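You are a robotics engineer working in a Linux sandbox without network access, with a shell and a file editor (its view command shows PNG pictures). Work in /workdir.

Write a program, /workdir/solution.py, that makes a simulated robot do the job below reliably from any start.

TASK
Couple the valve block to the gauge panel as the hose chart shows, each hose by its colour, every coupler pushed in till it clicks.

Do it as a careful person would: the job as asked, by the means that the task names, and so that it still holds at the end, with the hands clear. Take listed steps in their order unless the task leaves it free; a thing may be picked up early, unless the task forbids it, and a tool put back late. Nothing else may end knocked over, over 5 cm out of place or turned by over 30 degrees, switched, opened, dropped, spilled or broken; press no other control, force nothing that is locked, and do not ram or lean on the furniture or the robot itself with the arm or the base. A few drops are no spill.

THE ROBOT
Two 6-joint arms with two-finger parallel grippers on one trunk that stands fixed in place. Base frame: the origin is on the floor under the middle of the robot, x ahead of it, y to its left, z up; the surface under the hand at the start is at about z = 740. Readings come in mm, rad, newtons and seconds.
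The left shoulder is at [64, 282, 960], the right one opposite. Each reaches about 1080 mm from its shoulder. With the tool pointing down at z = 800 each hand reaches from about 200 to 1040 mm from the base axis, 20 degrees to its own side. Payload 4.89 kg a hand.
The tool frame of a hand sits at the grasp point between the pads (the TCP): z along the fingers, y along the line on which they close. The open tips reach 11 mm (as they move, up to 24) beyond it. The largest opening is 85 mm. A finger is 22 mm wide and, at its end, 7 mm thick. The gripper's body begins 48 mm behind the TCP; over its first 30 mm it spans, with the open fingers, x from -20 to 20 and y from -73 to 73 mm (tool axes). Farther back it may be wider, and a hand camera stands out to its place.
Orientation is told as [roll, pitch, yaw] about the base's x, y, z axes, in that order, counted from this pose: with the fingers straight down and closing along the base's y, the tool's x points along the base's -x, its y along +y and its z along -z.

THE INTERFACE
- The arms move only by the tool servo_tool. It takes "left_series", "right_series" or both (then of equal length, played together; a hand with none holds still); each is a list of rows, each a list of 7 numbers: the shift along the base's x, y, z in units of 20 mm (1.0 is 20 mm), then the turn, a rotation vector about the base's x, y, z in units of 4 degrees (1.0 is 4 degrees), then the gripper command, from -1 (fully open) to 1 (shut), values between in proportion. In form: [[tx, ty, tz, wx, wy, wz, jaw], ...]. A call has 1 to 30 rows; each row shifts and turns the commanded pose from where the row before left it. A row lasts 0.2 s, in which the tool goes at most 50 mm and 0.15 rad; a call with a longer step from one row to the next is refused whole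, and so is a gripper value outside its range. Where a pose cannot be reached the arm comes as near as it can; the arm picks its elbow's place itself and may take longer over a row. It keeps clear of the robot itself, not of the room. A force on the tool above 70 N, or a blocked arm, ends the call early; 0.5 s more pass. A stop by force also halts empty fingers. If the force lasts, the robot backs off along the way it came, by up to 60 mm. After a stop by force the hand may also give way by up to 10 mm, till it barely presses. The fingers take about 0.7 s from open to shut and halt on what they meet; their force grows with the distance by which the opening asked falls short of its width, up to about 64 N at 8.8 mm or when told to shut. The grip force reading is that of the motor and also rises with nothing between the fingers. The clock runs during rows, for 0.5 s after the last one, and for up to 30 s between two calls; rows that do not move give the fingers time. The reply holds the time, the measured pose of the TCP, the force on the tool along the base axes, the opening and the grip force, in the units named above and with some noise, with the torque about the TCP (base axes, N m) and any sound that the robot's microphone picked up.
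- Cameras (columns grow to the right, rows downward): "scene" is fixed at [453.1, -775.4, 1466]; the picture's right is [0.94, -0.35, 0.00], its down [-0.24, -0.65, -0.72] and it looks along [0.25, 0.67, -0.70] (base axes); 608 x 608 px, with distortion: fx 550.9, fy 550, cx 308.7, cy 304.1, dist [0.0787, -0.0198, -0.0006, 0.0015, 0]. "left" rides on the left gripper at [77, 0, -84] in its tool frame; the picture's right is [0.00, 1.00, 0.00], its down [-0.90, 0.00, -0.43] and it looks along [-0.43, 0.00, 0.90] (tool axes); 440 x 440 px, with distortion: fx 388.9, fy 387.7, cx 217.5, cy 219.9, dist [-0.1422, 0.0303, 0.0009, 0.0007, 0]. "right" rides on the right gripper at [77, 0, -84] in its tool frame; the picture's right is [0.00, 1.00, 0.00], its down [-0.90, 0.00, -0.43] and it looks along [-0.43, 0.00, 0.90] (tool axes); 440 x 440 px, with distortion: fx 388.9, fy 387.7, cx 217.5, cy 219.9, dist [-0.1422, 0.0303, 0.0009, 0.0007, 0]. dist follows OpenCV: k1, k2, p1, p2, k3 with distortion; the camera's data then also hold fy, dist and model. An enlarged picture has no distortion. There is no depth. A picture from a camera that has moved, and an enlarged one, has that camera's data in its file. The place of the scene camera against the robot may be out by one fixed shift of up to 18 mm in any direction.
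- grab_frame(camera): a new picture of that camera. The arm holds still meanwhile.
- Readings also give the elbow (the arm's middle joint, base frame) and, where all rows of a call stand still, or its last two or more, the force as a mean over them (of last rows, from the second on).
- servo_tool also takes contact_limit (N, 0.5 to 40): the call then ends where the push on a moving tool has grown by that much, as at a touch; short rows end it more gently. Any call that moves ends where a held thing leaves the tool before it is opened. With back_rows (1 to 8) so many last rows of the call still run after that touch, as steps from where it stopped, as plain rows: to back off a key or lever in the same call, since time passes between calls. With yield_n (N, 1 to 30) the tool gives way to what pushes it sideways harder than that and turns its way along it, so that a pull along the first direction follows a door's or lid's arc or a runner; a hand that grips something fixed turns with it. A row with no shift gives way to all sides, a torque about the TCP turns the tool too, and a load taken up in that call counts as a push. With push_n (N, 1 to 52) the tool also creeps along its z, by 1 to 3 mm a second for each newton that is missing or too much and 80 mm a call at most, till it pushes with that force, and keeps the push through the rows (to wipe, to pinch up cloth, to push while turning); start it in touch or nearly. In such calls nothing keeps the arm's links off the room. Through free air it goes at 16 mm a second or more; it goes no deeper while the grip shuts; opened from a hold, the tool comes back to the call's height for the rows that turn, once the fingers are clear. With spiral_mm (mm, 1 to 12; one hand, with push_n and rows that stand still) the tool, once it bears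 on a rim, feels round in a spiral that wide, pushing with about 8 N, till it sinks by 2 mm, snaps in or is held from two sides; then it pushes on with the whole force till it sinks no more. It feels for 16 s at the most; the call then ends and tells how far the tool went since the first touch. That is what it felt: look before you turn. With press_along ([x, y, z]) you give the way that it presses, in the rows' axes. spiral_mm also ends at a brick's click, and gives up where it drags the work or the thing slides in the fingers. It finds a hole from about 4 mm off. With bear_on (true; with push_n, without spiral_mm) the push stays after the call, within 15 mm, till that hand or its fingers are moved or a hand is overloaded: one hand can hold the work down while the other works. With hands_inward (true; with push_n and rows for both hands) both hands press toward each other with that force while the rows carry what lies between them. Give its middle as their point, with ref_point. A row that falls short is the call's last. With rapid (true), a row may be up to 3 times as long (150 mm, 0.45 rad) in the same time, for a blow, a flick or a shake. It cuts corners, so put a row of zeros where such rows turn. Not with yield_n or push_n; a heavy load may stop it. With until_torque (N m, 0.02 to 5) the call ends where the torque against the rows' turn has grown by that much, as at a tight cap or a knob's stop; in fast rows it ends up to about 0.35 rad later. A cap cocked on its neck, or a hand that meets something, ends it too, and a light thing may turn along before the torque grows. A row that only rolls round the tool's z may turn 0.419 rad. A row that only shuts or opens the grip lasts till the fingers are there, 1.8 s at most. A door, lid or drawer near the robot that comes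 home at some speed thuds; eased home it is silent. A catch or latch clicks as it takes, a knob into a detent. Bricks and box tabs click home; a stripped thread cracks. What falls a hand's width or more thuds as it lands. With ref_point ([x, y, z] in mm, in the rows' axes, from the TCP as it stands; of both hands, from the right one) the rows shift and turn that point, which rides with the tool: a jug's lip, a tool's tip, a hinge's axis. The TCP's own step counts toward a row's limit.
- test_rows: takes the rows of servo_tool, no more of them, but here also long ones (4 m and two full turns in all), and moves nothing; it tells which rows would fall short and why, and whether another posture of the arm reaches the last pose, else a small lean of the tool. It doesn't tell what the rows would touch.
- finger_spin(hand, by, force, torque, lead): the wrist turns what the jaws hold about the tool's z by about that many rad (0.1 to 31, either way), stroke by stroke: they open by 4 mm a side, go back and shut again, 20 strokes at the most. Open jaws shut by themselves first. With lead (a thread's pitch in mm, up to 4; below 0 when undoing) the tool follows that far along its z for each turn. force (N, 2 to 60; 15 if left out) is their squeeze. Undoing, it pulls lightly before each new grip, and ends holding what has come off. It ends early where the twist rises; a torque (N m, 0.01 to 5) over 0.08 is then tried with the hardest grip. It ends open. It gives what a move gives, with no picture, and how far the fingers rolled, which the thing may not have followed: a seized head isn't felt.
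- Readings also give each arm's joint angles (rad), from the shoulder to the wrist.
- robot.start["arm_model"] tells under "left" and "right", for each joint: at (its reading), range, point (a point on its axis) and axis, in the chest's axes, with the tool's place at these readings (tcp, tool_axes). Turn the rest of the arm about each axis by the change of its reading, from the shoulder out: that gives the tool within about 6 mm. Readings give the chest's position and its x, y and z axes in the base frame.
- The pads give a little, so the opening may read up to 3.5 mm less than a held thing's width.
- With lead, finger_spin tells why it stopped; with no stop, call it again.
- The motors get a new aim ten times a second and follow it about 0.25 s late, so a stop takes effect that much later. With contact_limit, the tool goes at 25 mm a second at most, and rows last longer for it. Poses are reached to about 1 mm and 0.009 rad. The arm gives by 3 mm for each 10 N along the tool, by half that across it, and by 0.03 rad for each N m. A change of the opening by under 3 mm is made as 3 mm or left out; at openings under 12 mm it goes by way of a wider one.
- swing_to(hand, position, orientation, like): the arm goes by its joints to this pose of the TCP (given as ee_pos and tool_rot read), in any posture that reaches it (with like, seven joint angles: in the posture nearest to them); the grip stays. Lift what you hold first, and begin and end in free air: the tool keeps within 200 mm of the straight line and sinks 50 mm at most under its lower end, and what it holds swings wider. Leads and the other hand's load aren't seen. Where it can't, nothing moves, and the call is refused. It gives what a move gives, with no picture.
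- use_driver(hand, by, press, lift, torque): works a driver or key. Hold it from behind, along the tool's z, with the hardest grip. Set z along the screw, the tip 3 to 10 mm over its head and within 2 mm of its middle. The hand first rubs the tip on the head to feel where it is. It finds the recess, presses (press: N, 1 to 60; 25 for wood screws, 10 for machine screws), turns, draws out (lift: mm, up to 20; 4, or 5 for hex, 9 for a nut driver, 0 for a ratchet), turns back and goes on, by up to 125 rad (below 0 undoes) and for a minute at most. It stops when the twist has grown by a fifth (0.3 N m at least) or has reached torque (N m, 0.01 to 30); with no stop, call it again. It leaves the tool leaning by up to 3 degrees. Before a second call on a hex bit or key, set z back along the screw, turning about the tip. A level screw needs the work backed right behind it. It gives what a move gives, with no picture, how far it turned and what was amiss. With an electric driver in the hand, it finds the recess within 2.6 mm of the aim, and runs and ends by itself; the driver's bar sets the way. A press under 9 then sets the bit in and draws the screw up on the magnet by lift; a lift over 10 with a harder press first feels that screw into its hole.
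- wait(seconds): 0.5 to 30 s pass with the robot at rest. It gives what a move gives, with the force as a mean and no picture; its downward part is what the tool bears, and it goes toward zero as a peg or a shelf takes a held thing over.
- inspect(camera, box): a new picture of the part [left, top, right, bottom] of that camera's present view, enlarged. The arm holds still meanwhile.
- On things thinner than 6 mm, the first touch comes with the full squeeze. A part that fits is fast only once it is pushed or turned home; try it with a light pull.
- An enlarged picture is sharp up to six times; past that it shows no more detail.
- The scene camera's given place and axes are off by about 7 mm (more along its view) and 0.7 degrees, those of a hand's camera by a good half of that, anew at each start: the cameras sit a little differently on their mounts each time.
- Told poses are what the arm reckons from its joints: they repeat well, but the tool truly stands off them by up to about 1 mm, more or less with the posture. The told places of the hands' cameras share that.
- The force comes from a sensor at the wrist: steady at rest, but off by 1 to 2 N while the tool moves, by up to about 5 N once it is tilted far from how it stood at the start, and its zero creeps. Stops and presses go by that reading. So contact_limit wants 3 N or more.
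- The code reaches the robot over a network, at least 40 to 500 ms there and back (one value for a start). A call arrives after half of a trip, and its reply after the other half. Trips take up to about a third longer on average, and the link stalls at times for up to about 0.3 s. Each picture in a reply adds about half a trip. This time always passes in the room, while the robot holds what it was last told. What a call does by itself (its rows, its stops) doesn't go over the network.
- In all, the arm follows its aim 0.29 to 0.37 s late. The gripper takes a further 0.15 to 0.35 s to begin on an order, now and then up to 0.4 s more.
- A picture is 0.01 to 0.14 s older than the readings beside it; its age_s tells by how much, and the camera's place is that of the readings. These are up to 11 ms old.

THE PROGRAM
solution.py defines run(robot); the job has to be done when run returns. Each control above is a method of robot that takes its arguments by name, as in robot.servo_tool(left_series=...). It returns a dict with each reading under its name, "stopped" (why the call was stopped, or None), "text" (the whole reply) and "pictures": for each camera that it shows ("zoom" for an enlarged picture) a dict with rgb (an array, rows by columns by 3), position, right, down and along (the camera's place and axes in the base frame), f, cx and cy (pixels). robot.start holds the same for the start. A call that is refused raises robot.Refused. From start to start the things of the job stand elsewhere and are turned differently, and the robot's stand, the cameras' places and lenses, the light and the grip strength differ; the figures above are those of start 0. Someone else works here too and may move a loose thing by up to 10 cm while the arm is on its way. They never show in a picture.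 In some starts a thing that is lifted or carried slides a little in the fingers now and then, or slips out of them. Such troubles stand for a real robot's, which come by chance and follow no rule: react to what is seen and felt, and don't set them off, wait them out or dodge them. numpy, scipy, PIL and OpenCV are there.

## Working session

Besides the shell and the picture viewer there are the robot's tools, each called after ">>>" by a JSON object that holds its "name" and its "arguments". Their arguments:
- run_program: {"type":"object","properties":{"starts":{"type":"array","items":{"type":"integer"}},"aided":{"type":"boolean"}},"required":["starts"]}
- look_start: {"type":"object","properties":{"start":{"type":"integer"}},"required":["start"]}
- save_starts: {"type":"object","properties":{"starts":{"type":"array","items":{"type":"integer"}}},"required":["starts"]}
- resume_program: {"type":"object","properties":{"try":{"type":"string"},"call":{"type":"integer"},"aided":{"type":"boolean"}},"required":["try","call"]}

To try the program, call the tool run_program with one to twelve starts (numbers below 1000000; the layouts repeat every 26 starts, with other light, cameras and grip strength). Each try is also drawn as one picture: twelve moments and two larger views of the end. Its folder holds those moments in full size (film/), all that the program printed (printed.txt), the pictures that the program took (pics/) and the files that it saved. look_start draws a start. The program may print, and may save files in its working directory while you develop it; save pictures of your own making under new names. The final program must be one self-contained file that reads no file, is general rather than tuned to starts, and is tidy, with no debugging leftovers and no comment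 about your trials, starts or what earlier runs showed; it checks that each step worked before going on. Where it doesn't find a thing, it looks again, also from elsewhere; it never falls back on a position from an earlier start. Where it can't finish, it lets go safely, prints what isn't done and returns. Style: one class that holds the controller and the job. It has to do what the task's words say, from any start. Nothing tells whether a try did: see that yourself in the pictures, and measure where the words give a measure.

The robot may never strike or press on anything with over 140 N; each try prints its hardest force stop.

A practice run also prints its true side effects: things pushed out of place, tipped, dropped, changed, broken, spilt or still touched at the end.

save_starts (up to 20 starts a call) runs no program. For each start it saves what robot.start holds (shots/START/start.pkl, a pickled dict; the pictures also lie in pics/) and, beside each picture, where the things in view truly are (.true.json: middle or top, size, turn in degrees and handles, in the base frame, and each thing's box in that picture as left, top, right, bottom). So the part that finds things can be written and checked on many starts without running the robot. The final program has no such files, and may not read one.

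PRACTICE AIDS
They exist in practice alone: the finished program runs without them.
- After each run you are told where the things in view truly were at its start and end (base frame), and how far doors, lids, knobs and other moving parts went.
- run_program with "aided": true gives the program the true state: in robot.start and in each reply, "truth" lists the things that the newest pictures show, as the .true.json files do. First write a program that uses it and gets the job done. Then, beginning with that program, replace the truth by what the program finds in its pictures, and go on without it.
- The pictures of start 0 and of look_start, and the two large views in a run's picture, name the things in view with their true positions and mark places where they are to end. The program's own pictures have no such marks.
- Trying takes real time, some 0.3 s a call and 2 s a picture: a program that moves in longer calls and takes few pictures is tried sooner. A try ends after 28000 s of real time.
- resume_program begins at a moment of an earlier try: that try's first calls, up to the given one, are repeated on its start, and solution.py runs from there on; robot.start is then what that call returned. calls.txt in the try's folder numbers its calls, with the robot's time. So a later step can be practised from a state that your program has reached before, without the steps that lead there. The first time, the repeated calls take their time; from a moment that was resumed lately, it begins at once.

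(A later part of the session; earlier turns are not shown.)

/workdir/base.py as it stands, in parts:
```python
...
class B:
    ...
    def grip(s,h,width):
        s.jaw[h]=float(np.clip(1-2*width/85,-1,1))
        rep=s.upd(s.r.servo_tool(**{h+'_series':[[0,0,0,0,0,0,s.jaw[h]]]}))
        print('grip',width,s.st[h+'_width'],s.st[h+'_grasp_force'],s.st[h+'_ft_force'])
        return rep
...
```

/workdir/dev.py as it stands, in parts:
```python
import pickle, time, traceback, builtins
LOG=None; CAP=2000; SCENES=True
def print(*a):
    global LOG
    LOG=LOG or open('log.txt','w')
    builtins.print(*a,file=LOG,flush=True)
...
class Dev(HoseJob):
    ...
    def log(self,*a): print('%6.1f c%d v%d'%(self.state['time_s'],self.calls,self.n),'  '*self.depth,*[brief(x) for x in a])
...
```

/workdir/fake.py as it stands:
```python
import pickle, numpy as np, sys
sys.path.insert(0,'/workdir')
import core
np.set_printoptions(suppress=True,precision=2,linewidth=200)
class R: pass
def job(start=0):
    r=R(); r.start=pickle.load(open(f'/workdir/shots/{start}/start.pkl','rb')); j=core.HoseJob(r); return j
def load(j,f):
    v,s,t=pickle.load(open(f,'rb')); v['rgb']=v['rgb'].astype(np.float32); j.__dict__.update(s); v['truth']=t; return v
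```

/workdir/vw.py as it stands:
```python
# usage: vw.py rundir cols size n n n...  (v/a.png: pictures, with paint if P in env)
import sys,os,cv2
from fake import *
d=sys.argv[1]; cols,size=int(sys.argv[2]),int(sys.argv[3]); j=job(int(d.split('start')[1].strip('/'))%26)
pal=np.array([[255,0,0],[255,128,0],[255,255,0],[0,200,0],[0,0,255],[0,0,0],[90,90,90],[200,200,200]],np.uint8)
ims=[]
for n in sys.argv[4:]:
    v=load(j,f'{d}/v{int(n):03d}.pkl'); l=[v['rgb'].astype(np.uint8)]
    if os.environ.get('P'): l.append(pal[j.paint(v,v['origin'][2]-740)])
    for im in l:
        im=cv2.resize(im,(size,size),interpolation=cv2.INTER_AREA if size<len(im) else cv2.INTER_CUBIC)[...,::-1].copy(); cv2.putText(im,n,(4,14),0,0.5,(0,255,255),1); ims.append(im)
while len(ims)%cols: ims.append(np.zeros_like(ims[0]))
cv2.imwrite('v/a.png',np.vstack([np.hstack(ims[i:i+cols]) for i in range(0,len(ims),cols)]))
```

View /workdir/runs/021_start0/film.png

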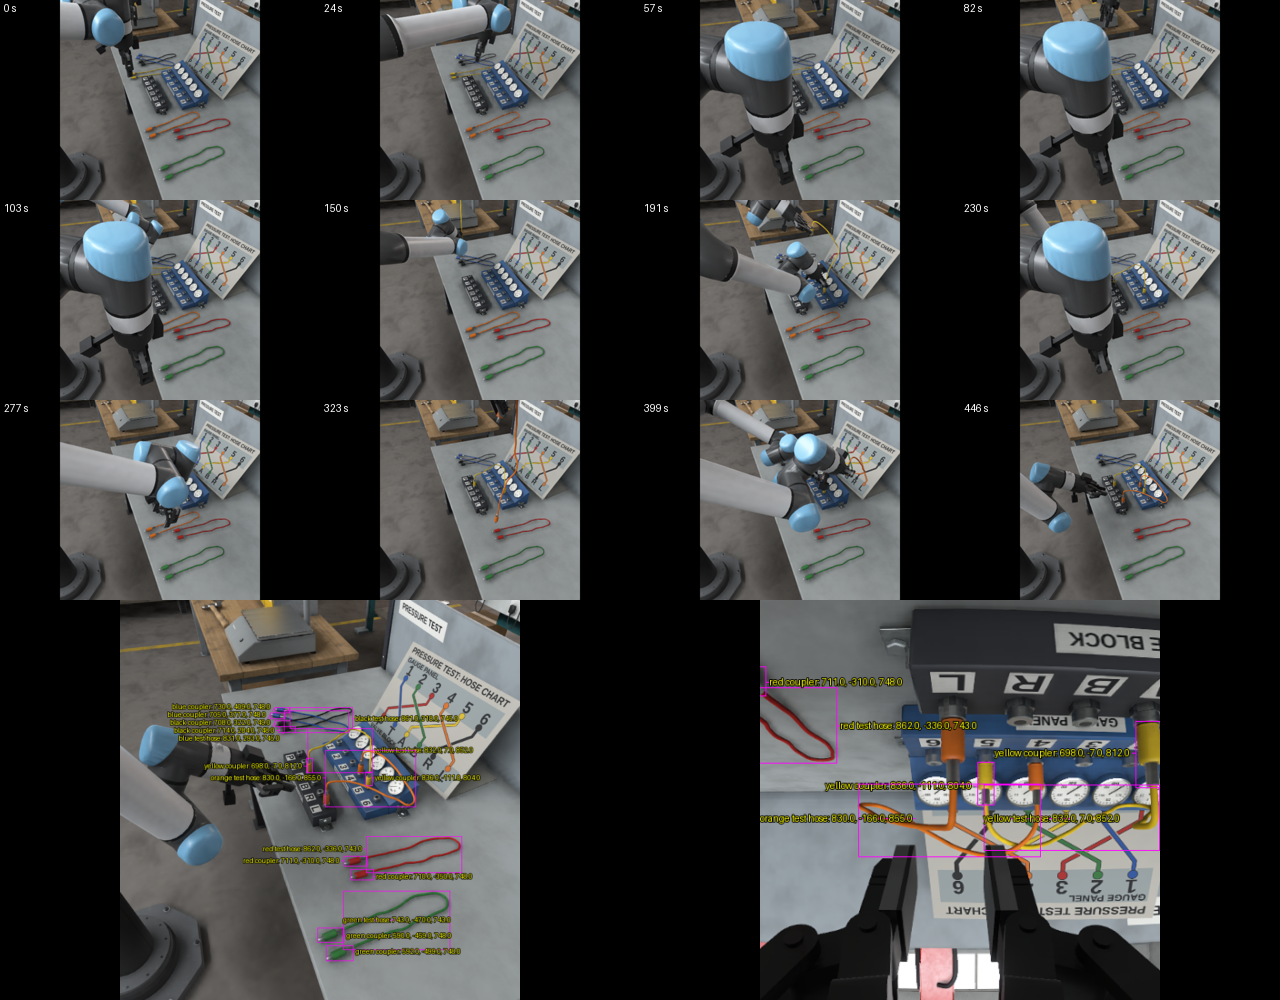

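```bash
cd /workdir
cat > sm.py <<'E'
import sys,re,os
def summary(d,lim):
    out=[];cur=None;col=None
    for l in open(d+'/log.txt'):
        m=re.match(r' *([\d.]+) c(\d+) v(\d+) +(.*)',l)
        if not m:
            if cur is not None and ('hose:' in l or 'Trouble:' in l): cur.append('['+l.strip().split(': ',1)[-1][:46]+']'); col=None
            elif not l.startswith('  '): out.append([l.strip()])
            continue
        t,c,v,b=m.groups(); w=b.split()
        if b.startswith('> work_on'):
            if w[2]!=col: col=w[2]; cur=['%4d c%s v%s %s'%(float(t),c,v,w[2])]; out.append(cur)
        elif b.startswith('< order'): pass
        elif cur is None: continue
        elif b.startswith('< examine None'): cur.append('x')
        elif b.startswith('hang False'): cur.append('h?')
        elif b.startswith('hangfit None'): cur.append('f?')
        elif b.startswith('inhand'):
            e=[float(x) for x in re.findall(r'-?[\d.]+',b)]
            if abs(e[0])<40 and (abs(e[0]+1.5)>2.5 or abs(e[2])>2 or e[3]>5): cur.append('IH(%d,%d,%d)'%(e[0],e[2],e[3]))
        elif b.startswith('rig '): cur.append('E(%s)'%','.join('%d'%float(x) for x in re.findall(r'-?[\d.]+',b)))
        elif b.startswith('> pick'): cur.append('pick'+w[2][0]+w[-1])
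        elif b.startswith('> plug'): cur.append(w[2][0]+'>'+('PTABRL','123456')[int(w[3][1])][int(w[4][0])])
        elif b.startswith('> '): cur.append({'take_hanging':'take','lay_down':'LAY','press_again':'AGAIN','sweep_mouth':'SWEEP','unplug':'UNPLUG'}[w[1]]) if w[1] not in ('press_home','recover','hoist') else None
        elif b.startswith('HEARD'): cur.append(w[1].upper() if w[1]!='snap' else 'ok')
        elif b.startswith('< enter_bore False'): cur.append('nobore')
        elif b.startswith('!!'): cur.append('spiral' if 'first touch' in b else '!!'+''.join(re.findall(r'limit at (\d+)',b))+('reach' if 'reach' in b else '')+('left' if 'left the' in b or 'no longer' in b else '')+('touch' if 'as much as' in b else ''))
        elif b.startswith('doubtful'): out.append([b]) if 'set()' not in b else None
        elif b.startswith('END'): out.append([t,b])
    print('==',d)
    clean=re.compile(r' *\d+ c\d+ v\d+ \w+ E\([^)]*\) pick\w+ (THUD )?take( \w>\w ok){2}$')
    for o in out[:lim]:
        s=' '.join(o)
        if not (os.environ.get('Q') and clean.match(s)): print(s[:260])
for d in sys.argv[2:]: summary(d,int(sys.argv[1]))
E
python sm.py 10 runs/021_start0; sed -i 's/CAP=2000/CAP=2100/' dev.py; cat core.py dev.py > solution.py
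```

```text
== runs/021_start0
  72 c0 v0 yellow E(-81,234,8,-2,0) pickl35 take r>5 ok l>A ok
 247 c79 v13 orange E(-108,-267,8,7,0) pickr35 take l>4 ok r>L ok
```

>>> {"name": "run_program", "arguments": {"starts": [27,28,31,35,38,41,44,47,30,33,36,39], "aided": true}}

```text
start 27: the program ran to its end; ended at 2116 s after 838 calls; force stops 0; side effects: th black a is still touched; th black hose is still touched; picture: runs/022_start27/film.png
truly, at the start (base frame, mm): red test hose middle [874.0, -362.0, 745.0]; red coupler middle [714.0, -378.0, 748.0], turned -76.0 degrees; red coupler middle [740.0, -409.0, 748.0], turned -86.0 degrees; blue test hose middle [829.0, 371.0, 743.0]; blue coupler middle [676.0, 360.0, 748.0], turned -78.0 degrees; blue coupler middle [685.0, 321.0, 748.0], turned -78.0 degrees; yellow test hose middle [928.0, 140.0, 743.0]; yellow coupler middle [784.0, 186.0, 748.0], turned -106.0 degrees; yellow coupler middle [773.0, 147.0, 748.0], turned -106.0 degrees; green test hose middle [816.0, -441.0, 744.0]; green coupler middle [678.0, -478.0, 748.0], turned -60.0 degrees; green coupler middle [675.0, -522.0, 748.0], turned -64.0 degrees; black test hose middle [839.0, 226.0, 743.0]; black coupler middle [687.0, 246.0, 748.0], turned -90.0 degrees; black coupler middle [687.0, 206.0, 748.0], turned -90.0 degrees; orange test hose middle [760.0, -157.0, 771.0]
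truly, at the end (base frame, mm): red test hose middle [738.0, -622.0, 752.0]; red coupler middle [681.0, -504.0, 750.0], turned -12.0 degrees; red coupler middle [778.0, -462.0, 753.0], turned 3.0 degrees; blue test hose middle [829.0, 371.0, 743.0]; yellow test hose middle [824.0, -544.0, 753.0]; yellow coupler middle [715.0, -496.0, 750.0], turned -43.0 degrees; yellow coupler middle [748.0, -439.0, 749.0], turned 173.0 degrees; green test hose middle [800.0, -423.0, 743.0]; green coupler middle [665.0, -483.0, 748.0], turned -52.0 degrees; green coupler middle [683.0, -532.0, 748.0], turned -55.0 degrees; black test hose middle [693.0, -419.0, 1166.0]; black coupler middle [713.0, -405.0, 1317.0], turned 61.0 degrees; black coupler middle [678.0, -418.0, 902.0], turned 17.0 degrees; orange test hose middle [741.0, -127.0, 831.0]; orange coupler middle [748.0, -195.0, 812.0], turned -87.0 degrees; orange coupler middle [886.0, -107.0, 804.0], turned -143.0 degrees
truly, parts that move: parts scale tare button slides from 0 (shut) to 2 (open) mm: -0 at the start, -0 to -0 on the way, -0 at the end

start 28: the program ran to its end; ended at 1305 s after 591 calls; force stops 0; side effects: none; picture: runs/022_start28/film.png
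truly, at the start (base frame, mm): red test hose middle [802.0, -351.0, 743.0]; red coupler middle [652.0, -320.0, 748.0], turned -94.0 degrees; red coupler middle [649.0, -360.0, 748.0], turned -94.0 degrees; blue test hose middle [947.0, 301.0, 743.0]; blue coupler middle [796.0, 329.0, 748.0], turned -93.0 degrees; blue coupler middle [794.0, 289.0, 748.0], turned -93.0 degrees; yellow test hose middle [796.0, 146.0, 744.0]; yellow coupler middle [664.0, 147.0, 748.0], turned -113.0 degrees; yellow coupler middle [648.0, 110.0, 748.0], turned -113.0 degrees; green test hose middle [937.0, -402.0, 743.0]; green coupler middle [791.0, -453.0, 748.0], turned -59.0 degrees; green coupler middle [811.0, -488.0, 748.0], turned -59.0 degrees; black test hose middle [805.0, 313.0, 745.0]; black coupler middle [656.0, 342.0, 748.0], turned -91.0 degrees; black coupler middle [655.0, 302.0, 748.0], turned -91.0 degrees; orange test hose middle [794.0, -261.0, 743.0]
truly, at the end (base frame, mm): red test hose middle [852.0, 112.0, 820.0]; red coupler middle [748.0, 85.0, 812.0], turned -90.0 degrees; red coupler middle [886.0, -3.0, 804.0], turned 130.0 degrees; blue test hose middle [818.0, 157.0, 867.0]; blue coupler middle [748.0, 39.0, 812.0], turned -89.0 degrees; blue coupler middle [886.0, 105.0, 804.0], turned 25.0 degrees; yellow test hose middle [882.0, 15.0, 850.0]; yellow coupler middle [886.0, -111.0, 804.0], turned -148.0 degrees; yellow coupler middle [748.0, -7.0, 812.0], turned -93.0 degrees; green test hose middle [848.0, -71.0, 839.0]; green coupler middle [886.0, 51.0, 804.0], turned 58.0 degrees; green coupler middle [748.0, -53.0, 812.0], turned -91.0 degrees; black test hose middle [802.0, -204.0, 823.0]; black coupler middle [886.0, -165.0, 804.0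], turned 61.0 degrees; black coupler middle [748.0, -99.0, 812.0], turned -95.0 degrees; orange test hose middle [873.0, -170.0, 827.0]
truly, parts that move: parts scale tare button slides from 0 (shut) to 2 (open) mm: -0 at the start, -0 to -0 on the way, -0 at the end

start 31: the program ran to its end; ended at 1783 s after 841 calls; force stops 0; side effects: none; picture: runs/022_start31/film.png
truly, at the start (base frame, mm): red test hose middle [854.0, -459.0, 745.0]; red coupler middle [740.0, -351.0, 748.0], turned -129.0 degrees; red coupler middle [725.0, -388.0, 748.0], turned -129.0 degrees; blue test hose middle [852.0, 302.0, 747.0]; blue coupler middle [746.0, 412.0, 748.0], turned -133.0 degrees; blue coupler middle [722.0, 380.0, 748.0], turned -129.0 degrees; yellow test hose middle [796.0, 256.0, 746.0]; yellow coupler middle [652.0, 207.0, 748.0], turned -64.0 degrees; yellow coupler middle [669.0, 171.0, 748.0], turned -64.0 degrees; green test hose middle [797.0, -431.0, 744.0]; green coupler middle [645.0, -442.0, 748.0], turned -78.0 degrees; green coupler middle [652.0, -483.0, 748.0], turned -80.0 degrees; black test hose middle [812.0, 357.0, 743.0]; black coupler middle [661.0, 326.0, 748.0], turned -72.0 degrees; black coupler middle [675.0, 289.0, 748.0], turned -72.0 degrees; orange test hose middle [907.0, -298.0, 743.0]
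truly, at the end (base frame, mm): red test hose middle [812.0, 113.0, 817.0]; red coupler middle [836.0, -3.0, 804.0], turned 83.0 degrees; blue test hose middle [818.0, -3.0, 824.0]; blue coupler middle [836.0, 105.0, 804.0], turned 128.0 degrees; yellow test hose middle [714.0, -119.0, 811.0]; yellow coupler middle [835.0, -111.0, 804.0], turned 33.0 degrees; green test hose middle [830.0, -51.0, 907.0]; green coupler middle [836.0, 51.0, 804.0], turned -123.0 degrees; black test hose middle [748.0, -211.0, 860.0]; black coupler middle [836.0, -165.0, 804.0], turned 82.0 degrees; orange test hose middle [731.0, -29.0, 837.0]; orange coupler middle [836.0, -57.0, 804.0], turned 131.0 degrees
truly, parts that move: parts scale tare button slides from 0 (shut) to 2 (open) mm: -0 at the start, -0 to -0 on the way, -0 at the end

start 35: the program ran to its end; ended at 2114 s after 843 calls; force stops 0; side effects: none; picture: runs/022_start35/film.png
truly, at the start (base frame, mm): red test hose middle [918.0, -488.0, 743.0]; red coupler middle [776.0, -430.0, 748.0], turned -105.0 degrees; red coupler middle [766.0, -469.0, 748.0], turned -105.0 degrees; blue test hose middle [948.0, 293.0, 743.0]; blue coupler middle [795.0, 297.0, 748.0], turned -84.0 degrees; blue coupler middle [799.0, 257.0, 748.0], turned -84.0 degrees; yellow test hose middle [892.0, 78.0, 743.0]; yellow coupler middle [747.0, 103.0, 748.0], turned -104.0 degrees; yellow coupler middle [737.0, 64.0, 748.0], turned -104.0 degrees; green test hose middle [806.0, -597.0, 743.0]; green coupler middle [659.0, -555.0, 748.0], turned -98.0 degrees; green coupler middle [653.0, -595.0, 748.0], turned -98.0 degrees; black test hose middle [903.0, 184.0, 743.0]; black coupler middle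 [750.0, 183.0, 748.0], turned -82.0 degrees; black coupler middle [755.0, 144.0, 748.0], turned -82.0 degrees; orange test hose middle [846.0, -369.0, 743.0]
truly, at the end (base frame, mm): red test hose middle [779.0, -659.0, 752.0]; red coupler middle [696.0, -552.0, 756.0], turned -134.0 degrees; red coupler middle [798.0, -511.0, 749.0], turned 166.0 degrees; blue test hose middle [854.0, -100.0, 841.0]; blue coupler middle [886.0, 5.0, 804.0], turned 52.0 degrees; blue coupler middle [748.0, -61.0, 812.0], turned -98.0 degrees; yellow test hose middle [873.0, -88.0, 850.0]; yellow coupler middle [748.0, -107.0, 812.0], turned -96.0 degrees; yellow coupler middle [886.0, -211.0, 804.0], turned 52.0 degrees; green test hose middle [805.0, -598.0, 743.0]; green coupler middle [656.0, -559.0, 748.0], turned -99.0 degrees; green coupler middle [653.0, -595.0, 748.0], turned -98.0 degrees; black test hose middle [794.0, -307.0, 844.0]; black coupler middle [886.0, -265.0, 804.0], turned 51.0 degrees; black coupler middle [748.0, -199.0, 812.0], turned -100.0 degrees; orange test hose middle [805.0, -653.0, 747.0]
truly, parts that move: parts scale tare button slides from 0 (shut) to 2 (open) mm: -0 at the start, -0 to -0 on the way, -0 at the end

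start 38: the program ran to its end; ended at 2140 s after 994 calls; force stops 0; side effects: th green a is still touched; th green b is still touched; th green hose is still touched; picture: runs/022_start38/film.png
truly, at the start (base frame, mm): red test hose middle [824.0, -416.0, 743.0]; red coupler middle [674.0, -382.0, 748.0], turned -95.0 degrees; red coupler middle [671.0, -422.0, 748.0], turned -95.0 degrees; blue test hose middle [891.0, 344.0, 743.0]; blue coupler middle [742.0, 381.0, 748.0], turned -96.0 degrees; blue coupler middle [738.0, 341.0, 748.0], turned -96.0 degrees; yellow test hose middle [918.0, 184.0, 744.0]; yellow coupler middle [766.0, 181.0, 748.0], turned -83.0 degrees; yellow coupler middle [770.0, 141.0, 748.0], turned -82.0 degrees; green test hose middle [913.0, -540.0, 743.0]; green coupler middle [788.0, -452.0, 748.0], turned -118.0 degrees; green coupler middle [770.0, -487.0, 748.0], turned -118.0 degrees; black test hose middle [888.0, 245.0, 745.0]; black coupler middle [739.0, 284.0, 748.0], turned -100.0 degrees; black coupler middle [736.0, 252.0, 748.0], turned -98.0 degrees; orange test hose middle [896.0, -309.0, 743.0]
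truly, at the end (base frame, mm): red test hose middle [840.0, -568.0, 753.0]; red coupler middle [734.0, -519.0, 753.0], turned -82.0 degrees; red coupler middle [725.0, -474.0, 749.0], turned -144.0 degrees; blue test hose middle [857.0, -45.0, 852.0]; blue coupler middle [886.0, 55.0, 804.0], turned 39.0 degrees; blue coupler middle [748.0, -11.0, 812.0], turned -93.0 degrees; yellow test hose middle [897.0, -62.0, 873.0]; yellow coupler middle [886.0, -161.0, 804.0], turned 52.0 degrees; yellow coupler middle [748.0, -57.0, 812.0], turned -92.0 degrees; green test hose middle [675.0, -287.0, 1143.0]; green coupler middle [712.0, -408.0, 1035.0], turned 32.0 degrees; green coupler middle [713.0, -192.0, 1036.0], turned 156.0 degrees; black test hose middle [794.0, -253.0, 834.0]; black coupler middle [886.0, -215.0, 804.0], turned 44.0 degrees; black coupler middle [748.0, -149.0, 812.0], turned -97.0 degrees; orange test hose middle [806.0, -617.0, 746.0]
truly, parts that move: parts scale tare button slides from 0 (shut) to 2 (open) mm: -0 at the start, -0 to -0 on the way, -0 at the end

start 41: the program ran to its end; ended at 2199 s after 1038 calls; force stops 0; side effects: none; picture: runs/022_start41/film.png
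truly, at the start (base frame, mm): red test hose middle [753.0, -327.0, 743.0]; red coupler middle [600.0, -326.0, 748.0], turned -83.0 degrees; red coupler middle [605.0, -366.0, 748.0], turned -83.0 degrees; blue test hose middle [750.0, 489.0, 743.0]; blue coupler middle [613.0, 421.0, 748.0], turned -56.0 degrees; blue coupler middle [635.0, 388.0, 748.0], turned -56.0 degrees; yellow test hose middle [709.0, 45.0, 761.0]; yellow coupler middle [618.0, 154.0, 748.0], turned -107.0 degrees; yellow coupler middle [606.0, 116.0, 748.0], turned -107.0 degrees; green test hose middle [825.0, -544.0, 743.0]; green coupler middle [691.0, -469.0, 748.0], turned -111.0 degrees; green coupler middle [677.0, -506.0, 748.0], turned -111.0 degrees; black test hose middle [833.0, 289.0, 743.0]; black coupler middle [688.0, 337.0, 748.0], turned -101.0 degrees; black coupler middle [680.0, 298.0, 748.0], turned -100.0 degrees; orange test hose middle [823.0, -241.0, 743.0]
truly, at the end (base frame, mm): red test hose middle [802.0, 113.0, 819.0]; red coupler middle [698.0, 85.0, 812.0], turned -90.0 degrees; red coupler middle [836.0, -2.0, 804.0], turned 135.0 degrees; blue test hose middle [773.0, 154.0, 884.0]; blue coupler middle [698.0, 39.0, 812.0], turned -85.0 degrees; blue coupler middle [836.0, 106.0, 804.0], turned -1.0 degrees; yellow test hose middle [662.0, 294.0, 756.0]; yellow coupler middle [655.0, 370.0, 748.0], turned 128.0 degrees; yellow coupler middle [620.0, 380.0, 748.0], turned -63.0 degrees; green test hose middle [822.0, -37.0, 922.0]; green coupler middle [698.0, -52.0, 812.0], turned -90.0 degrees; green coupler middle [836.0, 51.0, 804.0], turned 66.0 degrees; black test hose middle [748.0, -210.0, 862.0]; black coupler middle [836.0, -165.0, 804.0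], turned 75.0 degrees; black coupler middle [698.0, -99.0, 812.0], turned -90.0 degrees; orange test hose middle [816.0, -173.0, 839.0]
truly, parts that move: parts scale tare button slides from 0 (shut) to 2 (open) mm: -0 at the start, -0 to -0 on the way, -0 at the end

start 44: the program ran to its end; ended at 1085 s after 531 calls; force stops 0; side effects: none; picture: runs/022_start44/film.png
truly, at the start (base frame, mm): red test hose middle [839.0, -273.0, 743.0]; red coupler middle [686.0, -283.0, 748.0], turned -79.0 degrees; red coupler middle [694.0, -322.0, 748.0], turned -79.0 degrees; blue test hose middle [943.0, 480.0, 743.0]; blue coupler middle [792.0, 462.0, 748.0], turned -76.0 degrees; blue coupler middle [801.0, 423.0, 748.0], turned -76.0 degrees; yellow test hose middle [811.0, 312.0, 746.0]; yellow coupler middle [674.0, 244.0, 748.0], turned -56.0 degrees; yellow coupler middle [696.0, 210.0, 748.0], turned -58.0 degrees; green test hose middle [914.0, -459.0, 743.0]; green coupler middle [767.0, -414.0, 748.0], turned -99.0 degrees; green coupler middle [761.0, -454.0, 748.0], turned -99.0 degrees; black test hose middle [876.0, 315.0, 745.0]; black coupler middle [727.0, 365.0, 748.0], turned -98.0 degrees; black coupler middle [726.0, 313.0, 748.0], turned -103.0 degrees; orange test hose middle [794.0, -129.0, 774.0]
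truly, at the end (base frame, mm): red test hose middle [859.0, 164.0, 817.0]; red coupler middle [748.0, 135.0, 812.0], turned -84.0 degrees; red coupler middle [886.0, 48.0, 804.0], turned 101.0 degrees; blue test hose middle [883.0, 60.0, 861.0]; blue coupler middle [886.0, 155.0, 804.0], turned 112.0 degrees; blue coupler middle [748.0, 89.0, 812.0], turned -92.0 degrees; yellow test hose middle [892.0, 39.0, 850.0]; yellow coupler middle [886.0, -61.0, 804.0], turned 98.0 degrees; yellow coupler middle [748.0, 43.0, 812.0], turned -89.0 degrees; green test hose middle [853.0, -21.0, 865.0]; green coupler middle [886.0, 101.0, 804.0], turned 78.0 degrees; green coupler middle [749.0, -3.0, 813.0], turned -91.0 degrees; black test hose middle [797.0, -158.0, 884.0]; black coupler middle [886.0, -115.0, 804.0], turned 77.0 degrees; black coupler middle [748.0, -49.0, 812.0], turned -91.0 degrees; orange test hose middle [886.0, -113.0, 878.0]

start 47: the program ran to its end; ended at 2189 s after 812 calls; force stops 0; side effects: th yellow hose is still touched; picture: runs/022_start47/film.png
truly, at the start (base frame, mm): red test hose middle [752.0, -273.0, 743.0]; red coupler middle [599.0, -283.0, 748.0], turned -79.0 degrees; red coupler middle [607.0, -322.0, 748.0], turned -79.0 degrees; blue test hose middle [816.0, 428.0, 743.0]; blue coupler middle [662.0, 435.0, 748.0], turned -89.0 degrees; blue coupler middle [668.0, 397.0, 748.0], turned -85.0 degrees; yellow test hose middle [783.0, 216.0, 743.0]; yellow coupler middle [651.0, 247.0, 748.0], turned -121.0 degrees; yellow coupler middle [630.0, 213.0, 748.0], turned -121.0 degrees; green test hose middle [885.0, -360.0, 743.0]; green coupler middle [735.0, -388.0, 748.0], turned -72.0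 degrees; green coupler middle [747.0, -426.0, 748.0], turned -72.0 degrees; black test hose middle [836.0, 349.0, 743.0]; black coupler middle [684.0, 343.0, 748.0], turned -86.0 degrees; black coupler middle [689.0, 305.0, 748.0], turned -79.0 degrees; orange test hose middle [706.0, -59.0, 763.0]
truly, at the end (base frame, mm): red test hose middle [806.0, 164.0, 821.0]; red coupler middle [698.0, 135.0, 812.0], turned -89.0 degrees; red coupler middle [836.0, 47.0, 804.0], turned 130.0 degrees; blue test hose middle [806.0, 49.0, 857.0]; blue coupler middle [837.0, 154.0, 808.0], turned 29.0 degrees; blue coupler middle [698.0, 89.0, 812.0], turned -90.0 degrees; yellow test hose middle [639.0, -478.0, 782.0]; yellow coupler middle [638.0, -404.0, 821.0], turned 109.0 degrees; yellow coupler middle [603.0, -379.0, 748.0], turned -76.0 degrees; green test hose middle [816.0, -20.0, 838.0]; green coupler middle [836.0, 101.0, 804.0], turned 102.0 degrees; green coupler middle [698.0, -3.0, 812.0], turned -93.0 degrees; black test hose middle [748.0, -161.0, 857.0]; black coupler middle [836.0, -115.0, 804.0], turned 76.0 degrees; black coupler middle [698.0, -49.0, 812.0], turned -95.0 degrees; orange test hose middle [705.0, 7.0, 821.0]

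start 30: the program ran to its end; ended at 2102 s after 885 calls; force stops 0; side effects: th orange a is still touched; picture: runs/022_start30/film.png
truly, at the start (base frame, mm): red test hose middle [900.0, -294.0, 743.0]; red coupler middle [747.0, -296.0, 748.0], turned -82.0 degrees; red coupler middle [752.0, -336.0, 748.0], turned -82.0 degrees; blue test hose middle [871.0, 513.0, 743.0]; blue coupler middle [724.0, 474.0, 748.0], turned -68.0 degrees; blue coupler middle [739.0, 437.0, 748.0], turned -68.0 degrees; yellow test hose middle [795.0, 204.0, 755.0]; yellow coupler middle [648.0, 231.0, 748.0], turned -99.0 degrees; yellow coupler middle [642.0, 191.0, 748.0], turned -99.0 degrees; green test hose middle [834.0, -467.0, 743.0]; green coupler middle [692.0, -410.0, 748.0], turned -104.0 degrees; green coupler middle [682.0, -449.0, 748.0], turned -104.0 degrees; black test hose middle [907.0, 305.0, 743.0]; black coupler middle [761.0, 351.0, 748.0], turned -100.0 degrees; black coupler middle [754.0, 311.0, 748.0], turned -100.0 degrees; orange test hose middle [905.0, -183.0, 743.0]
truly, at the end (base frame, mm): red test hose middle [858.0, 167.0, 820.0]; red coupler middle [886.0, 47.0, 804.0], turned 104.0 degrees; blue test hose middle [793.0, 203.0, 852.0]; blue coupler middle [885.0, 155.0, 808.0], turned 101.0 degrees; yellow test hose middle [902.0, 27.0, 849.0]; yellow coupler middle [886.0, -61.0, 804.0], turned 99.0 degrees; green test hose middle [878.0, -22.0, 873.0]; green coupler middle [886.0, 101.0, 804.0], turned 98.0 degrees; black test hose middle [793.0, -160.0, 855.0]; black coupler middle [886.0, -115.0, 804.0], turned 53.0 degrees; orange test hose middle [737.0, 372.0, 1147.0]; orange coupler middle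 [710.0, 346.0, 1316.0], turned -105.0 degrees; orange coupler middle [746.0, 378.0, 878.0], turned -149.0 degrees
truly, parts that move: parts scale tare button slides from 0 (shut) to 2 (open) mm: -0 at the start, -0 to -0 on the way, -0 at the end

start 33: the program ran to its end; ended at 2148 s after 878 calls; force stops 0; side effects: th black b is still touched; picture: runs/022_start33/film.png
truly, at the start (base frame, mm): red test hose middle [883.0, -258.0, 743.0]; red coupler middle [734.0, -223.0, 748.0], turned -96.0 degrees; red coupler middle [730.0, -263.0, 748.0], turned -96.0 degrees; blue test hose middle [955.0, 461.0, 745.0]; blue coupler middle [793.0, 484.0, 748.0], turned -93.0 degrees; blue coupler middle [817.0, 446.0, 748.0], turned -101.0 degrees; yellow test hose middle [808.0, 276.0, 743.0]; yellow coupler middle [666.0, 328.0, 748.0], turned -109.0 degrees; yellow coupler middle [654.0, 291.0, 748.0], turned -109.0 degrees; green test hose middle [800.0, -296.0, 743.0]; green coupler middle [647.0, -284.0, 748.0], turned -58.0 degrees; green coupler middle [669.0, -318.0, 748.0], turned -58.0 degrees; black test hose middle [834.0, 407.0, 743.0]; black coupler middle [687.0, 428.0, 748.0], turned -89.0 degrees; black coupler middle [677.0, 388.0, 748.0], turned -89.0 degrees; orange test hose middle [833.0, -137.0, 743.0]
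truly, at the end (base frame, mm): red test hose middle [854.0, 214.0, 817.0]; red coupler middle [748.0, 185.0, 812.0], turned -90.0 degrees; red coupler middle [886.0, 97.0, 804.0], turned 119.0 degrees; blue test hose middle [795.0, 592.0, 752.0]; blue coupler middle [692.0, 492.0, 748.0], turned 6.0 degrees; blue coupler middle [766.0, 452.0, 748.0], turned -36.0 degrees; yellow test hose middle [709.0, 585.0, 754.0]; yellow coupler middle [676.0, 466.0, 750.0], turned 165.0 degrees; yellow coupler middle [854.0, 525.0, 749.0], turned -96.0 degrees; green test hose middle [850.0, 40.0, 843.0]; green coupler middle [885.0, 151.0, 806.0], turned 40.0 degrees; green coupler middle [748.0, 47.0, 812.0], turned -87.0 degrees; black test hose middle [764.0, 377.0, 1139.0]; black coupler middle [770.0, 385.0, 864.0], turned 86.0 degrees; black coupler middle [710.0, 396.0, 1316.0], turned -105.0 degrees; orange test hose middle [860.0, -74.0, 835.0]

start 36: the program ran to its end; ended at 1268 s after 552 calls; force stops 0; side effects: none; picture: runs/022_start36/film.png
truly, at the start (base frame, mm): red test hose middle [838.0, -338.0, 743.0]; red coupler middle [688.0, -365.0, 748.0], turned -76.0 degrees; red coupler middle [696.0, -391.0, 748.0], turned -71.0 degrees; blue test hose middle [707.0, 426.0, 743.0]; blue coupler middle [555.0, 415.0, 748.0], turned -78.0 degrees; blue coupler middle [563.0, 376.0, 748.0], turned -78.0 degrees; yellow test hose middle [824.0, 196.0, 755.0]; yellow coupler middle [675.0, 196.0, 748.0], turned -64.0 degrees; yellow coupler middle [692.0, 160.0, 748.0], turned -64.0 degrees; green test hose middle [711.0, -443.0, 743.0]; green coupler middle [559.0, -422.0, 748.0], turned -90.0 degrees; green coupler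 middle [559.0, -462.0, 748.0], turned -90.0 degrees; black test hose middle [755.0, 235.0, 743.0]; black coupler middle [622.0, 312.0, 748.0], turned -112.0 degrees; black coupler middle [607.0, 275.0, 748.0], turned -112.0 degrees; orange test hose middle [711.0, -263.0, 743.0]
truly, at the end (base frame, mm): red test hose middle [760.0, 115.0, 817.0]; red coupler middle [648.0, 85.0, 812.0], turned -84.0 degrees; red coupler middle [786.0, -2.0, 805.0], turned 104.0 degrees; blue test hose middle [771.0, 28.0, 916.0]; blue coupler middle [649.0, 39.0, 812.0], turned -90.0 degrees; blue coupler middle [786.0, 105.0, 804.0], turned 3.0 degrees; yellow test hose middle [786.0, -13.0, 852.0]; yellow coupler middle [648.0, -7.0, 812.0], turned -85.0 degrees; yellow coupler middle [786.0, -111.0, 804.0], turned -11.0 degrees; green test hose middle [775.0, -40.0, 920.0]; green coupler middle [648.0, -53.0, 812.0], turned -90.0 degrees; green coupler middle [786.0, 50.0, 806.0], turned 86.0 degrees; black test hose middle [694.0, -211.0, 858.0]; black coupler middle [786.0, -165.0, 805.0], turned 76.0 degrees; black coupler middle [648.0, -99.0, 812.0], turned -93.0 degrees; orange test hose middle [681.0, -32.0, 839.0]
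truly, parts that move: parts scale tare button slides from 0 (shut) to 2 (open) mm: -0 at the start, -0 to -0 on the way, -0 at the end

start 39: the program ran to its end; ended at 2107 s after 1003 calls; force stops 0; side effects: th black hose is still touched; picture: runs/022_start39/film.png
truly, at the start (base frame, mm): red test hose middle [867.0, -294.0, 744.0]; red coupler middle [714.0, -290.0, 748.0], turned -82.0 degrees; red coupler middle [718.0, -330.0, 748.0], turned -87.0 degrees; blue test hose middle [820.0, 437.0, 744.0]; blue coupler middle [671.0, 473.0, 748.0], turned -97.0 degrees; blue coupler middle [668.0, 432.0, 748.0], turned -95.0 degrees; yellow test hose middle [851.0, 238.0, 743.0]; yellow coupler middle [707.0, 277.0, 748.0], turned -106.0 degrees; yellow coupler middle [696.0, 238.0, 748.0], turned -106.0 degrees; green test hose middle [937.0, -446.0, 743.0]; green coupler middle [815.0, -354.0, 748.0], turned -119.0 degrees; green coupler middle [795.0, -389.0, 748.0], turned -119.0 degrees; black test hose middle [881.0, 437.0, 746.0]; black coupler middle [738.0, 372.0, 748.0], turned -64.0 degrees; black coupler middle [771.0, 337.0, 748.0], turned -57.0 degrees; orange test hose middle [937.0, -254.0, 744.0]
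truly, at the end (base frame, mm): red test hose middle [859.0, 161.0, 805.0]; red coupler middle [748.0, 135.0, 813.0], turned -89.0 degrees; red coupler middle [886.0, 47.0, 804.0], turned 100.0 degrees; blue test hose middle [881.0, 52.0, 852.0]; blue coupler middle [886.0, 156.0, 809.0], turned 121.0 degrees; blue coupler middle [748.0, 89.0, 812.0], turned -93.0 degrees; yellow test hose middle [866.0, 67.0, 835.0]; yellow coupler middle [886.0, -61.0, 804.0], turned 80.0 degrees; yellow coupler middle [748.0, 43.0, 812.0], turned -90.0 degrees; green test hose middle [853.0, -23.0, 862.0]; green coupler middle [886.0, 101.0, 804.0], turned 67.0 degrees; green coupler middle [748.0, -3.0, 812.0], turned -90.0 degrees; black test hose middle [763.0, 498.0, 791.0]; black coupler middle [688.0, 438.0, 814.0], turned 155.0 degrees; black coupler middle [730.0, 417.0, 748.0], turned 44.0 degrees; orange test hose middle [702.0, 237.0, 774.0]
truly, parts that move: parts scale tare button slides from 0 (shut) to 2 (open) mm: -0 at the start, -0 to -0 on the way, -0 at the end
```

```bash
cd /workdir; Q=1 python sm.py 9 runs/022_start{27,28,30,31,33,35,36,38,39,41,44,47} | cut -c1-190
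```

```text
== runs/022_start27
 233 c117 v31 yellow E(24,228,8,-16,0) pickl0 take LAY take [the grip on the yellow coupler was 0.0 mm wide]
 433 c178 v46 yellow take [the grip on the yellow coupler was 0.0 mm wide]
 478 c195 v50 yellow take [the grip on the yellow coupler was 0.0 mm wide]
 523 c212 v54 yellow take [the grip on the yellow coupler was 0.0 mm wide]
 568 c229 v58 yellow take [the grip on the yellow coupler was 0.0 mm wide]
 613 c246 v62 yellow take [the grip on the yellow coupler was 0.0 mm wide]
 657 c263 v66 yellow take [the grip on the yellow coupler was 0.0 mm wide]
 703 c280 v70 yellow take [the grip on the yellow coupler was 0.0 mm wide]
== runs/022_start28
 397 c194 v44 blue E(48,359,8,-3,0) pickl35 [the fingers met something beside the blue coup]
 799 c374 v77 yellow E(-101,141,8,-22,0) pickl20 take r>5 ok l>A spiral ok
 991 c454 v90 green E(60,-458,8,30,0) pickr35 take l>2 IH(1,0,0) ok r>B ok
doubtful {(1, 0), (1, 5)}
1215 c551 v109 blue AGAIN
== runs/022_start30
  64 c43 v18 yellow E(-107,172,8,-8,0) pickl35 take r>5 THUD !!left [the arms were held up on their way]
 151 c81 v29 yellow take r>5 ok l>A spiral ok
 284 c139 v35 orange E(13,-226,8,18,0) pickr0 take LAY take [the grip on the orange coupler was 0.0 mm wide]
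 476 c200 v50 orange take [the grip on the orange coupler was 0.0 mm wide]
 518 c217 v54 orange take [the grip on the orange coupler was 0.0 mm wide]
 561 c234 v58 orange take [the grip on the orange coupler was 0.0 mm wide]
 603 c251 v62 orange take [the grip on the orange coupler was 0.0 mm wide]
 645 c268 v66 orange take [the grip on the orange coupler was 0.0 mm wide]
 686 c285 v70 orange take [the grip on the orange coupler was 0.0 mm wide] !!reach
== runs/022_start31
 209 c119 v32 yellow E(-30,201,8,26,0) pickl40 take f? h? h? h? h? LAY [the hanging end of the yellow hose was not fou]
 348 c176 v51 yellow E(-35,428,8,-7,0) pickl35 take f? r>5 IH(-4,-8,2) spiral nobore SWEEP spiral nobore SWEEP spiral nobore [the bore of port 5 was not found]
 521 c251 v65 yellow LAY take h? h? h? h? h? h? h? h? LAY THUD [the hanging end of the yellow hose was not fou]
 655 c290 v73 yellow E(-56,383,8,87,0) pickl35 take h? h? h? h? h? h? h? h? LAY [the hanging end of the yellow hose was not fou]
 777 c342 v88 yellow E(-78,416,8,-20,0) pickl35 take f? f? r>5 ok l>A ok
1121 c511 v118 black E(-25,334,8,30,0) pickl35 [the fingers met something beside the black cou]
1162 c533 v125 black E(-16,305,8,24,0) pickl35 [the fingers met something beside the black cou]
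== runs/022_start33
 222 c119 v31 yellow E(-83,259,8,-19,0) pickl20 take [the grip on the yellow coupler was 0.0 mm wide]
 321 c157 v42 yellow take [the grip on the yellow coupler was 0.0 mm wide]
 365 c174 v46 yellow take [the grip on the yellow coupler was 0.0 mm wide]
 409 c191 v50 yellow take [the grip on the yellow coupler was 0.0 mm wide]
 453 c208 v54 yellow take [the grip on the yellow coupler was 0.0 mm wide]
 497 c225 v58 yellow take [the grip on the yellow coupler was 0.0 mm wide]
 542 c242 v62 yellow take [the grip on the yellow coupler was 0.0 mm wide]
 586 c259 v66 yellow take [the grip on the yellow coupler was 0.0 mm wide]
== runs/022_start35
 236 c120 v31 orange E(-56,-260,8,1,0) pickr35 take [the grip on the orange coupler was 0.0 mm wide]
 334 c157 v42 orange take [the grip on the orange coupler was 0.0 mm wide]
 380 c174 v46 orange take [the grip on the orange coupler was 0.0 mm wide]
 419 c190 v50 orange take [the grip on the orange coupler was 0.0 mm wide]
 466 c207 v54 orange take [the grip on the orange coupler was 0.0 mm wide]
 505 c223 v58 orange take [the grip on the orange coupler was 0.0 mm wide]
 552 c240 v62 orange take [the grip on the orange coupler was 0.0 mm wide]
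 592 c256 v66 orange take [the grip on the orange coupler was 0.0 mm wide]
== runs/022_start36
 227 c112 v31 yellow E(25,224,8,26,0) pickl35 take r>5 ok l>A spiral ok
 601 c267 v57 red E(47,-360,8,19,0) pickr35 [the fingers met something beside the red coupl]
 834 c372 v77 green E(-90,-391,8,0,0) pickr35 take l>2 r>B ok
1021 c451 v90 blue E(-95,443,8,12,0) pickl35 take r>1 nobore SWEEP spiral ok l>T IH(-2,0,6) spiral ok
All six hoses are coupled.
1267.6 END real 2129.0
== runs/022_start38
  65 c43 v18 orange E(-8,-207,8,-1,0) pickr35 take [the grip on the orange coupler was 0.0 mm wide]
 137 c75 v29 orange take [the grip on the orange coupler was 0.0 mm wide]
 169 c91 v33 orange take [the grip on the orange coupler was 0.0 mm wide]
 200 c107 v37 orange take [the grip on the orange coupler was 0.0 mm wide]
 233 c123 v41 orange take [the grip on the orange coupler was 0.0 mm wide]
 264 c139 v45 orange take [the grip on the orange coupler was 0.0 mm wide]
 296 c155 v49 orange take [the grip on the orange coupler was 0.0 mm wide]
 329 c171 v53 orange take [the grip on the orange coupler was 0.0 mm wide]
 362 c187 v57 orange take [the grip on the orange coupler was 0.0 mm wide]
== runs/022_start39
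 206 c118 v31 red E(-35,-310,8,8,0) pickr35 take THUD l>3 IH(5,1,2) spiral nobore SWEEP nobore SWEEP nobore [the bore of port 3 was not found]
 337 c179 v43 red LAY take l>3 ok r>P ok
 504 c243 v49 black E(20,317,8,33,0) pickl35 take f? f? h? h? h? LAY [the hanging end of the black hose was not foun]
 642 c301 v69 black E(-69,431,11,129,-2) pickl35 [the fingers met something beside the black cou]
 673 c323 v76 black E(24,376,8,86,0) pickl35 take f? h? h? h? LAY [the hanging end of the black hose was not foun]
 797 c380 v96 black E(-62,421,10,15,-10) pickl35 take [the grip on the black coupler was 0.0 mm wide]
 883 c421 v109 black take LAY [the hanging end of the black hose was not foun]
 978 c464 v125 black E(-46,338,8,115,0) pickl35 take h? h? h? h? h? h? LAY [the hanging end of the black hose was not foun]
== runs/022_start41
  59 c43 v18 orange E(-16,-248,8,22,0) pickr35 take l>4 spiral ok r>L ok
 205 c119 v31 red E(-99,-296,8,7,0) pickr35 take l>3 spiral ok r>P ok
 526 c275 v59 yellow E(-82,183,8,-17,0) pickl35 take h? h? h? h? h? h? h? LAY [the hanging end of the yellow hose was not fou]
 664 c328 v75 yellow E(-22,362,8,88,0) pickl35 take h? h? h? h? h? h? h? LAY [the hanging end of the yellow hose was not fou]
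 787 c381 v91 yellow E(-70,420,24,-66,2) pickl35 take h? h? h? h? h? h? h? LAY [the hanging end of the yellow hose was not fou]
 915 c434 v107 yellow E(-28,392,8,-137,0) pickl35 take h? h? h? h? h? LAY [the hanging end of the yellow hose was not fou]
1045 c490 v125 yellow E(-69,336,8,142,0) pickl35 take h? h? f? h? h? h? LAY [the hanging end of the yellow hose was not fou]
1172 c546 v143 yellow E(-59,330,8,90,0) pickl35 take h? h? h? h? h? h? h? LAY [the hanging end of the yellow hose was not fou]
== runs/022_start44
 530 c269 v57 red E(-65,-302,8,11,0) pickr35 take h? l>3 IH(-2,0,7) spiral ok r>P ok
 883 c437 v84 green E(10,-473,8,-9,0) pickr35 take h? l>2 ok r>B ok
All six hoses are coupled.
1084.9 END real 2062.0
== runs/022_start47
 266 c117 v31 yellow E(-49,228,8,-30,0) pickl0 take LAY take [the grip on the yellow coupler was 0.0 mm wide]
 484 c178 v46 yellow take [the grip on the yellow coupler was 0.0 mm wide]
 533 c195 v50 yellow take [the grip on the yellow coupler was 0.0 mm wide]
 581 c212 v54 yellow take [the grip on the yellow coupler was 0.0 mm wide]
 630 c229 v58 yellow take [the grip on the yellow coupler was 0.0 mm wide]
 679 c246 v62 yellow take [the grip on the yellow coupler was 0.0 mm wide]
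 728 c263 v66 yellow take [the grip on the yellow coupler was 0.0 mm wide]
 776 c280 v70 yellow take [the grip on the yellow coupler was 0.0 mm wide]
```

```bash
cd /workdir && f(){ grep -v '  \. \[' runs/022_start$1/log.txt | awk -v a=$2 -v b=$3 '($1+0>=a && $1+0<=b)' | grep "hang\|hoist" | sed 's/   */ /g' | cut -c1-150; echo; }; f 38 100 200; f 33 290 360; f 27 380 440; f 41 600 760 | head -24; f 31 290 345; f 39 590 640
```

```text
 117.5 c63 v25 < hoist [ 753.5 -396.4 871.2] cpu 0.03
 117.5 c63 v25 > take_hanging left [ 753.5 -396.4 871.2]
 122.7 c65 v26 hang True
 124.5 c68 v28 hang True
 124.5 c69 v29 hangfit (-83.1 0.78 -0.11)
 137.0 c75 v29 > hoist right
 150.2 c79 v29 < hoist [ 753.4 -396.7 871.1] cpu 0.02
 150.2 c79 v29 > take_hanging left [ 753.4 -396.7 871.1]
 155.4 c81 v30 hang True [20.6 -1.3 -6.1] [ 23.9 -317.5 124.2] 2
 157.2 c84 v32 hang True [12.4 -8.5 -8.3] [ 23.9 -317.5 124.2] 2
 157.2 c85 v33 hangfit (-83.5 0.79 -0.04) [ 0.5 -1.6 -2.2] [ 23.9 -317.5 124.2] 2
 169.0 c91 v33 > hoist right
 182.5 c95 v33 < hoist [ 752.9 -396.2 871.2] cpu 0.02
 182.5 c95 v33 > take_hanging left [ 752.9 -396.2 871.2]
 187.7 c97 v34 hang True [21.1 -1.8 -6.2] [ 23.9 -317.5 124.2] 2
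 189.6 c100 v36 hang True [12.6 -8.9 -8.7] [ 23.9 -317.5 124.2] 2
 189.6 c101 v37 hangfit (-83.3 0.79 -0.07) [-0.1 -0.9 -1.6] [ 23.9 -317.5 124.2] 2

 296.7 c144 v38 < hoist [749.4 385.6 870.3] cpu 0.03
 296.7 c144 v38 > take_hanging right [749.4 385.6 870.3]
 302.1 c146 v39 hang True [25.6 -7.6 -7.3] [ 28.6 308.8 122.4] 4
 309.4 c150 v41 hang True [15.6 8. -9.9] [ 28.6 308.8 122.4] 4
 309.4 c151 v42 hangfit (-87.8 0.77 -0.10) [-0.7 -0.2 -1.2] [ 28.6 308.8 122.4] 4
 321.5 c157 v42 > hoist left
 341.0 c161 v42 < hoist [749.6 384.2 870.2] cpu 0.02
 341.0 c161 v42 > take_hanging right [749.6 384.2 870.2]
 346.5 c163 v43 hang True [25.4 -6.2 -7.2] [ 28.6 308.8 122.4] 4
 353.9 c167 v45 hang True [15.9 8. -9.9] [ 28.6 308.8 122.4] 4
 353.9 c168 v46 hangfit (-87.9 0.77 -0.10) [-0.9 -0.1 -1.3] [ 28.6 308.8 122.4] 4

 407.6 c165 v42 < hoist [ 749.8 -396.1 870.6] cpu 0.05
 407.6 c165 v42 > take_hanging left [ 749.8 -396.1 870.6]
 413.1 c167 v43 hang True [-5.8 16.1 5.4] [ -2.7 -299.8 135.4] 21
 420.9 c171 v45 hang True [-8. 4.9 10.6] [ -2.7 -299.8 135.4] 21
 420.9 c172 v46 hangfit (-68.8 0.84 -0.11) [ 0.4 0.6 -1.6] [ -2.7 -299.8 135.4] 21
 433.5 c178 v46 > hoist right

 603.3 c301 v67 hang True [ 17.1 -35.1 -10.5] [ 20.3 280.4 119.4] 27
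 610.4 c305 v69 hang False [-10.8 -0.7 -8.6] [ -2.7 282.4 118.4] 26
 616.9 c308 v70 hang False [ 4.2 13.3 -9.6] [ 12.2 296.4 117.4] 29
 624.1 c311 v71 hang False [ 4.2 13.3 -9.6] [ 12.2 296.4 117.4] 29
 631.4 c314 v72 hang False [ 9.1 -19.1 -102.5] [ 12.2 296.4 117.4] 29
 633.8 c316 v73 hang False [ 9.1 -19.1 -102.5] [ 12.2 296.4 117.4] 29
 635.6 c318 v74 hang False [ 9.1 -19.1 -102.5] [ 12.2 296.4 117.4] 29
 638.0 c320 v75 hang False [ 9.1 -19.1 -102.5] [ 12.2 296.4 117.4] 29
 693.0 c350 v82 > hoist left
 721.4 c352 v82 < hoist [701.2 286.5 871.1] cpu 0.03
 721.4 c352 v82 > take_hanging right [701.2 286.5 871.1]
 726.2 c354 v83 hang True [ 9.8 -53.5 -10.1] [ 13.3 262.4 120.4] 36
 733.5 c358 v85 hang False [-16.4 31.2 -8.6] [-10.8 294.4 117.4] 38
 740.3 c361 v86 hang False [-3.4 19.2 -7.6] [ 2.3 282.4 118.4] 37
 747.5 c364 v87 hang False [-2.4 18.2 -7.6] [ 3.3 281.4 118.4] 37
 754.9 c367 v88 hang False [ -0.2 -34.5 -102.1] [ 3.3 281.4 118.4] 37
 757.3 c369 v89 hang False [ -0.2 -34.5 -102.1] [ 3.3 281.4 118.4] 37
 759.1 c371 v90 hang False [ -0.2 -34.5 -102.1] [ 3.3 281.4 118.4] 37

 294.1 c150 v42 hang True [ 9.4 16.3 -4.9] [ 17.5 301.4 122. ] 3
 294.1 c151 v43 hangfit None
 301.0 c154 v44 hang True [ 8.4 27.1 -7.2] [ 22.5 312.4 122. ] 2
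 307.9 c158 v46 hang True [ 11.1 27.1 -12.3] [ 20.6 322.4 122. ] 2
 315.1 c162 v48 hang False [ 17.2 7.4 -98.6] [ 20.6 322.4 122. ] 2
 317.5 c164 v49 hang False [ 17.2 7.4 -98.6] [ 20.6 322.4 122. ] 2
 319.3 c166 v50 hang False [ 17.2 7.4 -98.6] [ 20.6 322.4 122. ] 2
 321.7 c168 v51 hang False [ 17.2 7.4 -98.6] [ 20.6 322.4 122. ] 2

 596.6 c278 v61 hang True [ 16.5 1.4 -11.7] [ 37.1 314.3 121.3] 0
 596.6 c279 v62 hangfit None
 602.8 c282 v63 hang True [ 7.1 16.7 -11.8] [ 36.1 320.3 122.3] 0
 602.8 c283 v64 hangfit None
 609.4 c286 v65 hang False [ 20.1 1.9 -98.2] [ 23.1 317.3 121.3] 2
 611.7 c288 v66 hang False [ 20.1 1.9 -98.2] [ 23.1 317.3 121.3] 2
 613.5 c290 v67 hang False [ 20.1 1.9 -98.2] [ 23.1 317.3 121.3] 2
 615.3 c292 v68 hang True [ 20.1 1.9 -98.2] [ 23.1 317.3 121.3] 2
```

```bash
cd /workdir && python vw.py runs/022_start41 4 300 66 67 68 69 && cp v/a.png v/b.png && python vw.py runs/022_start31 4 300 39 41 42 44 && cp v/a.png v/c.png && python vw.py runs/022_start39 4 300 58 59 60 61 && cp v/a.png v/d.png && python vw.py runs/022_start38 4 300 29 30 31 32 && python -c "
import cv2,numpy as np
cv2.imwrite('v/a.png',np.vstack([cv2.imread('v/%s.png'%n) for n in 'bcda']))"
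```

```text
(no output)
```

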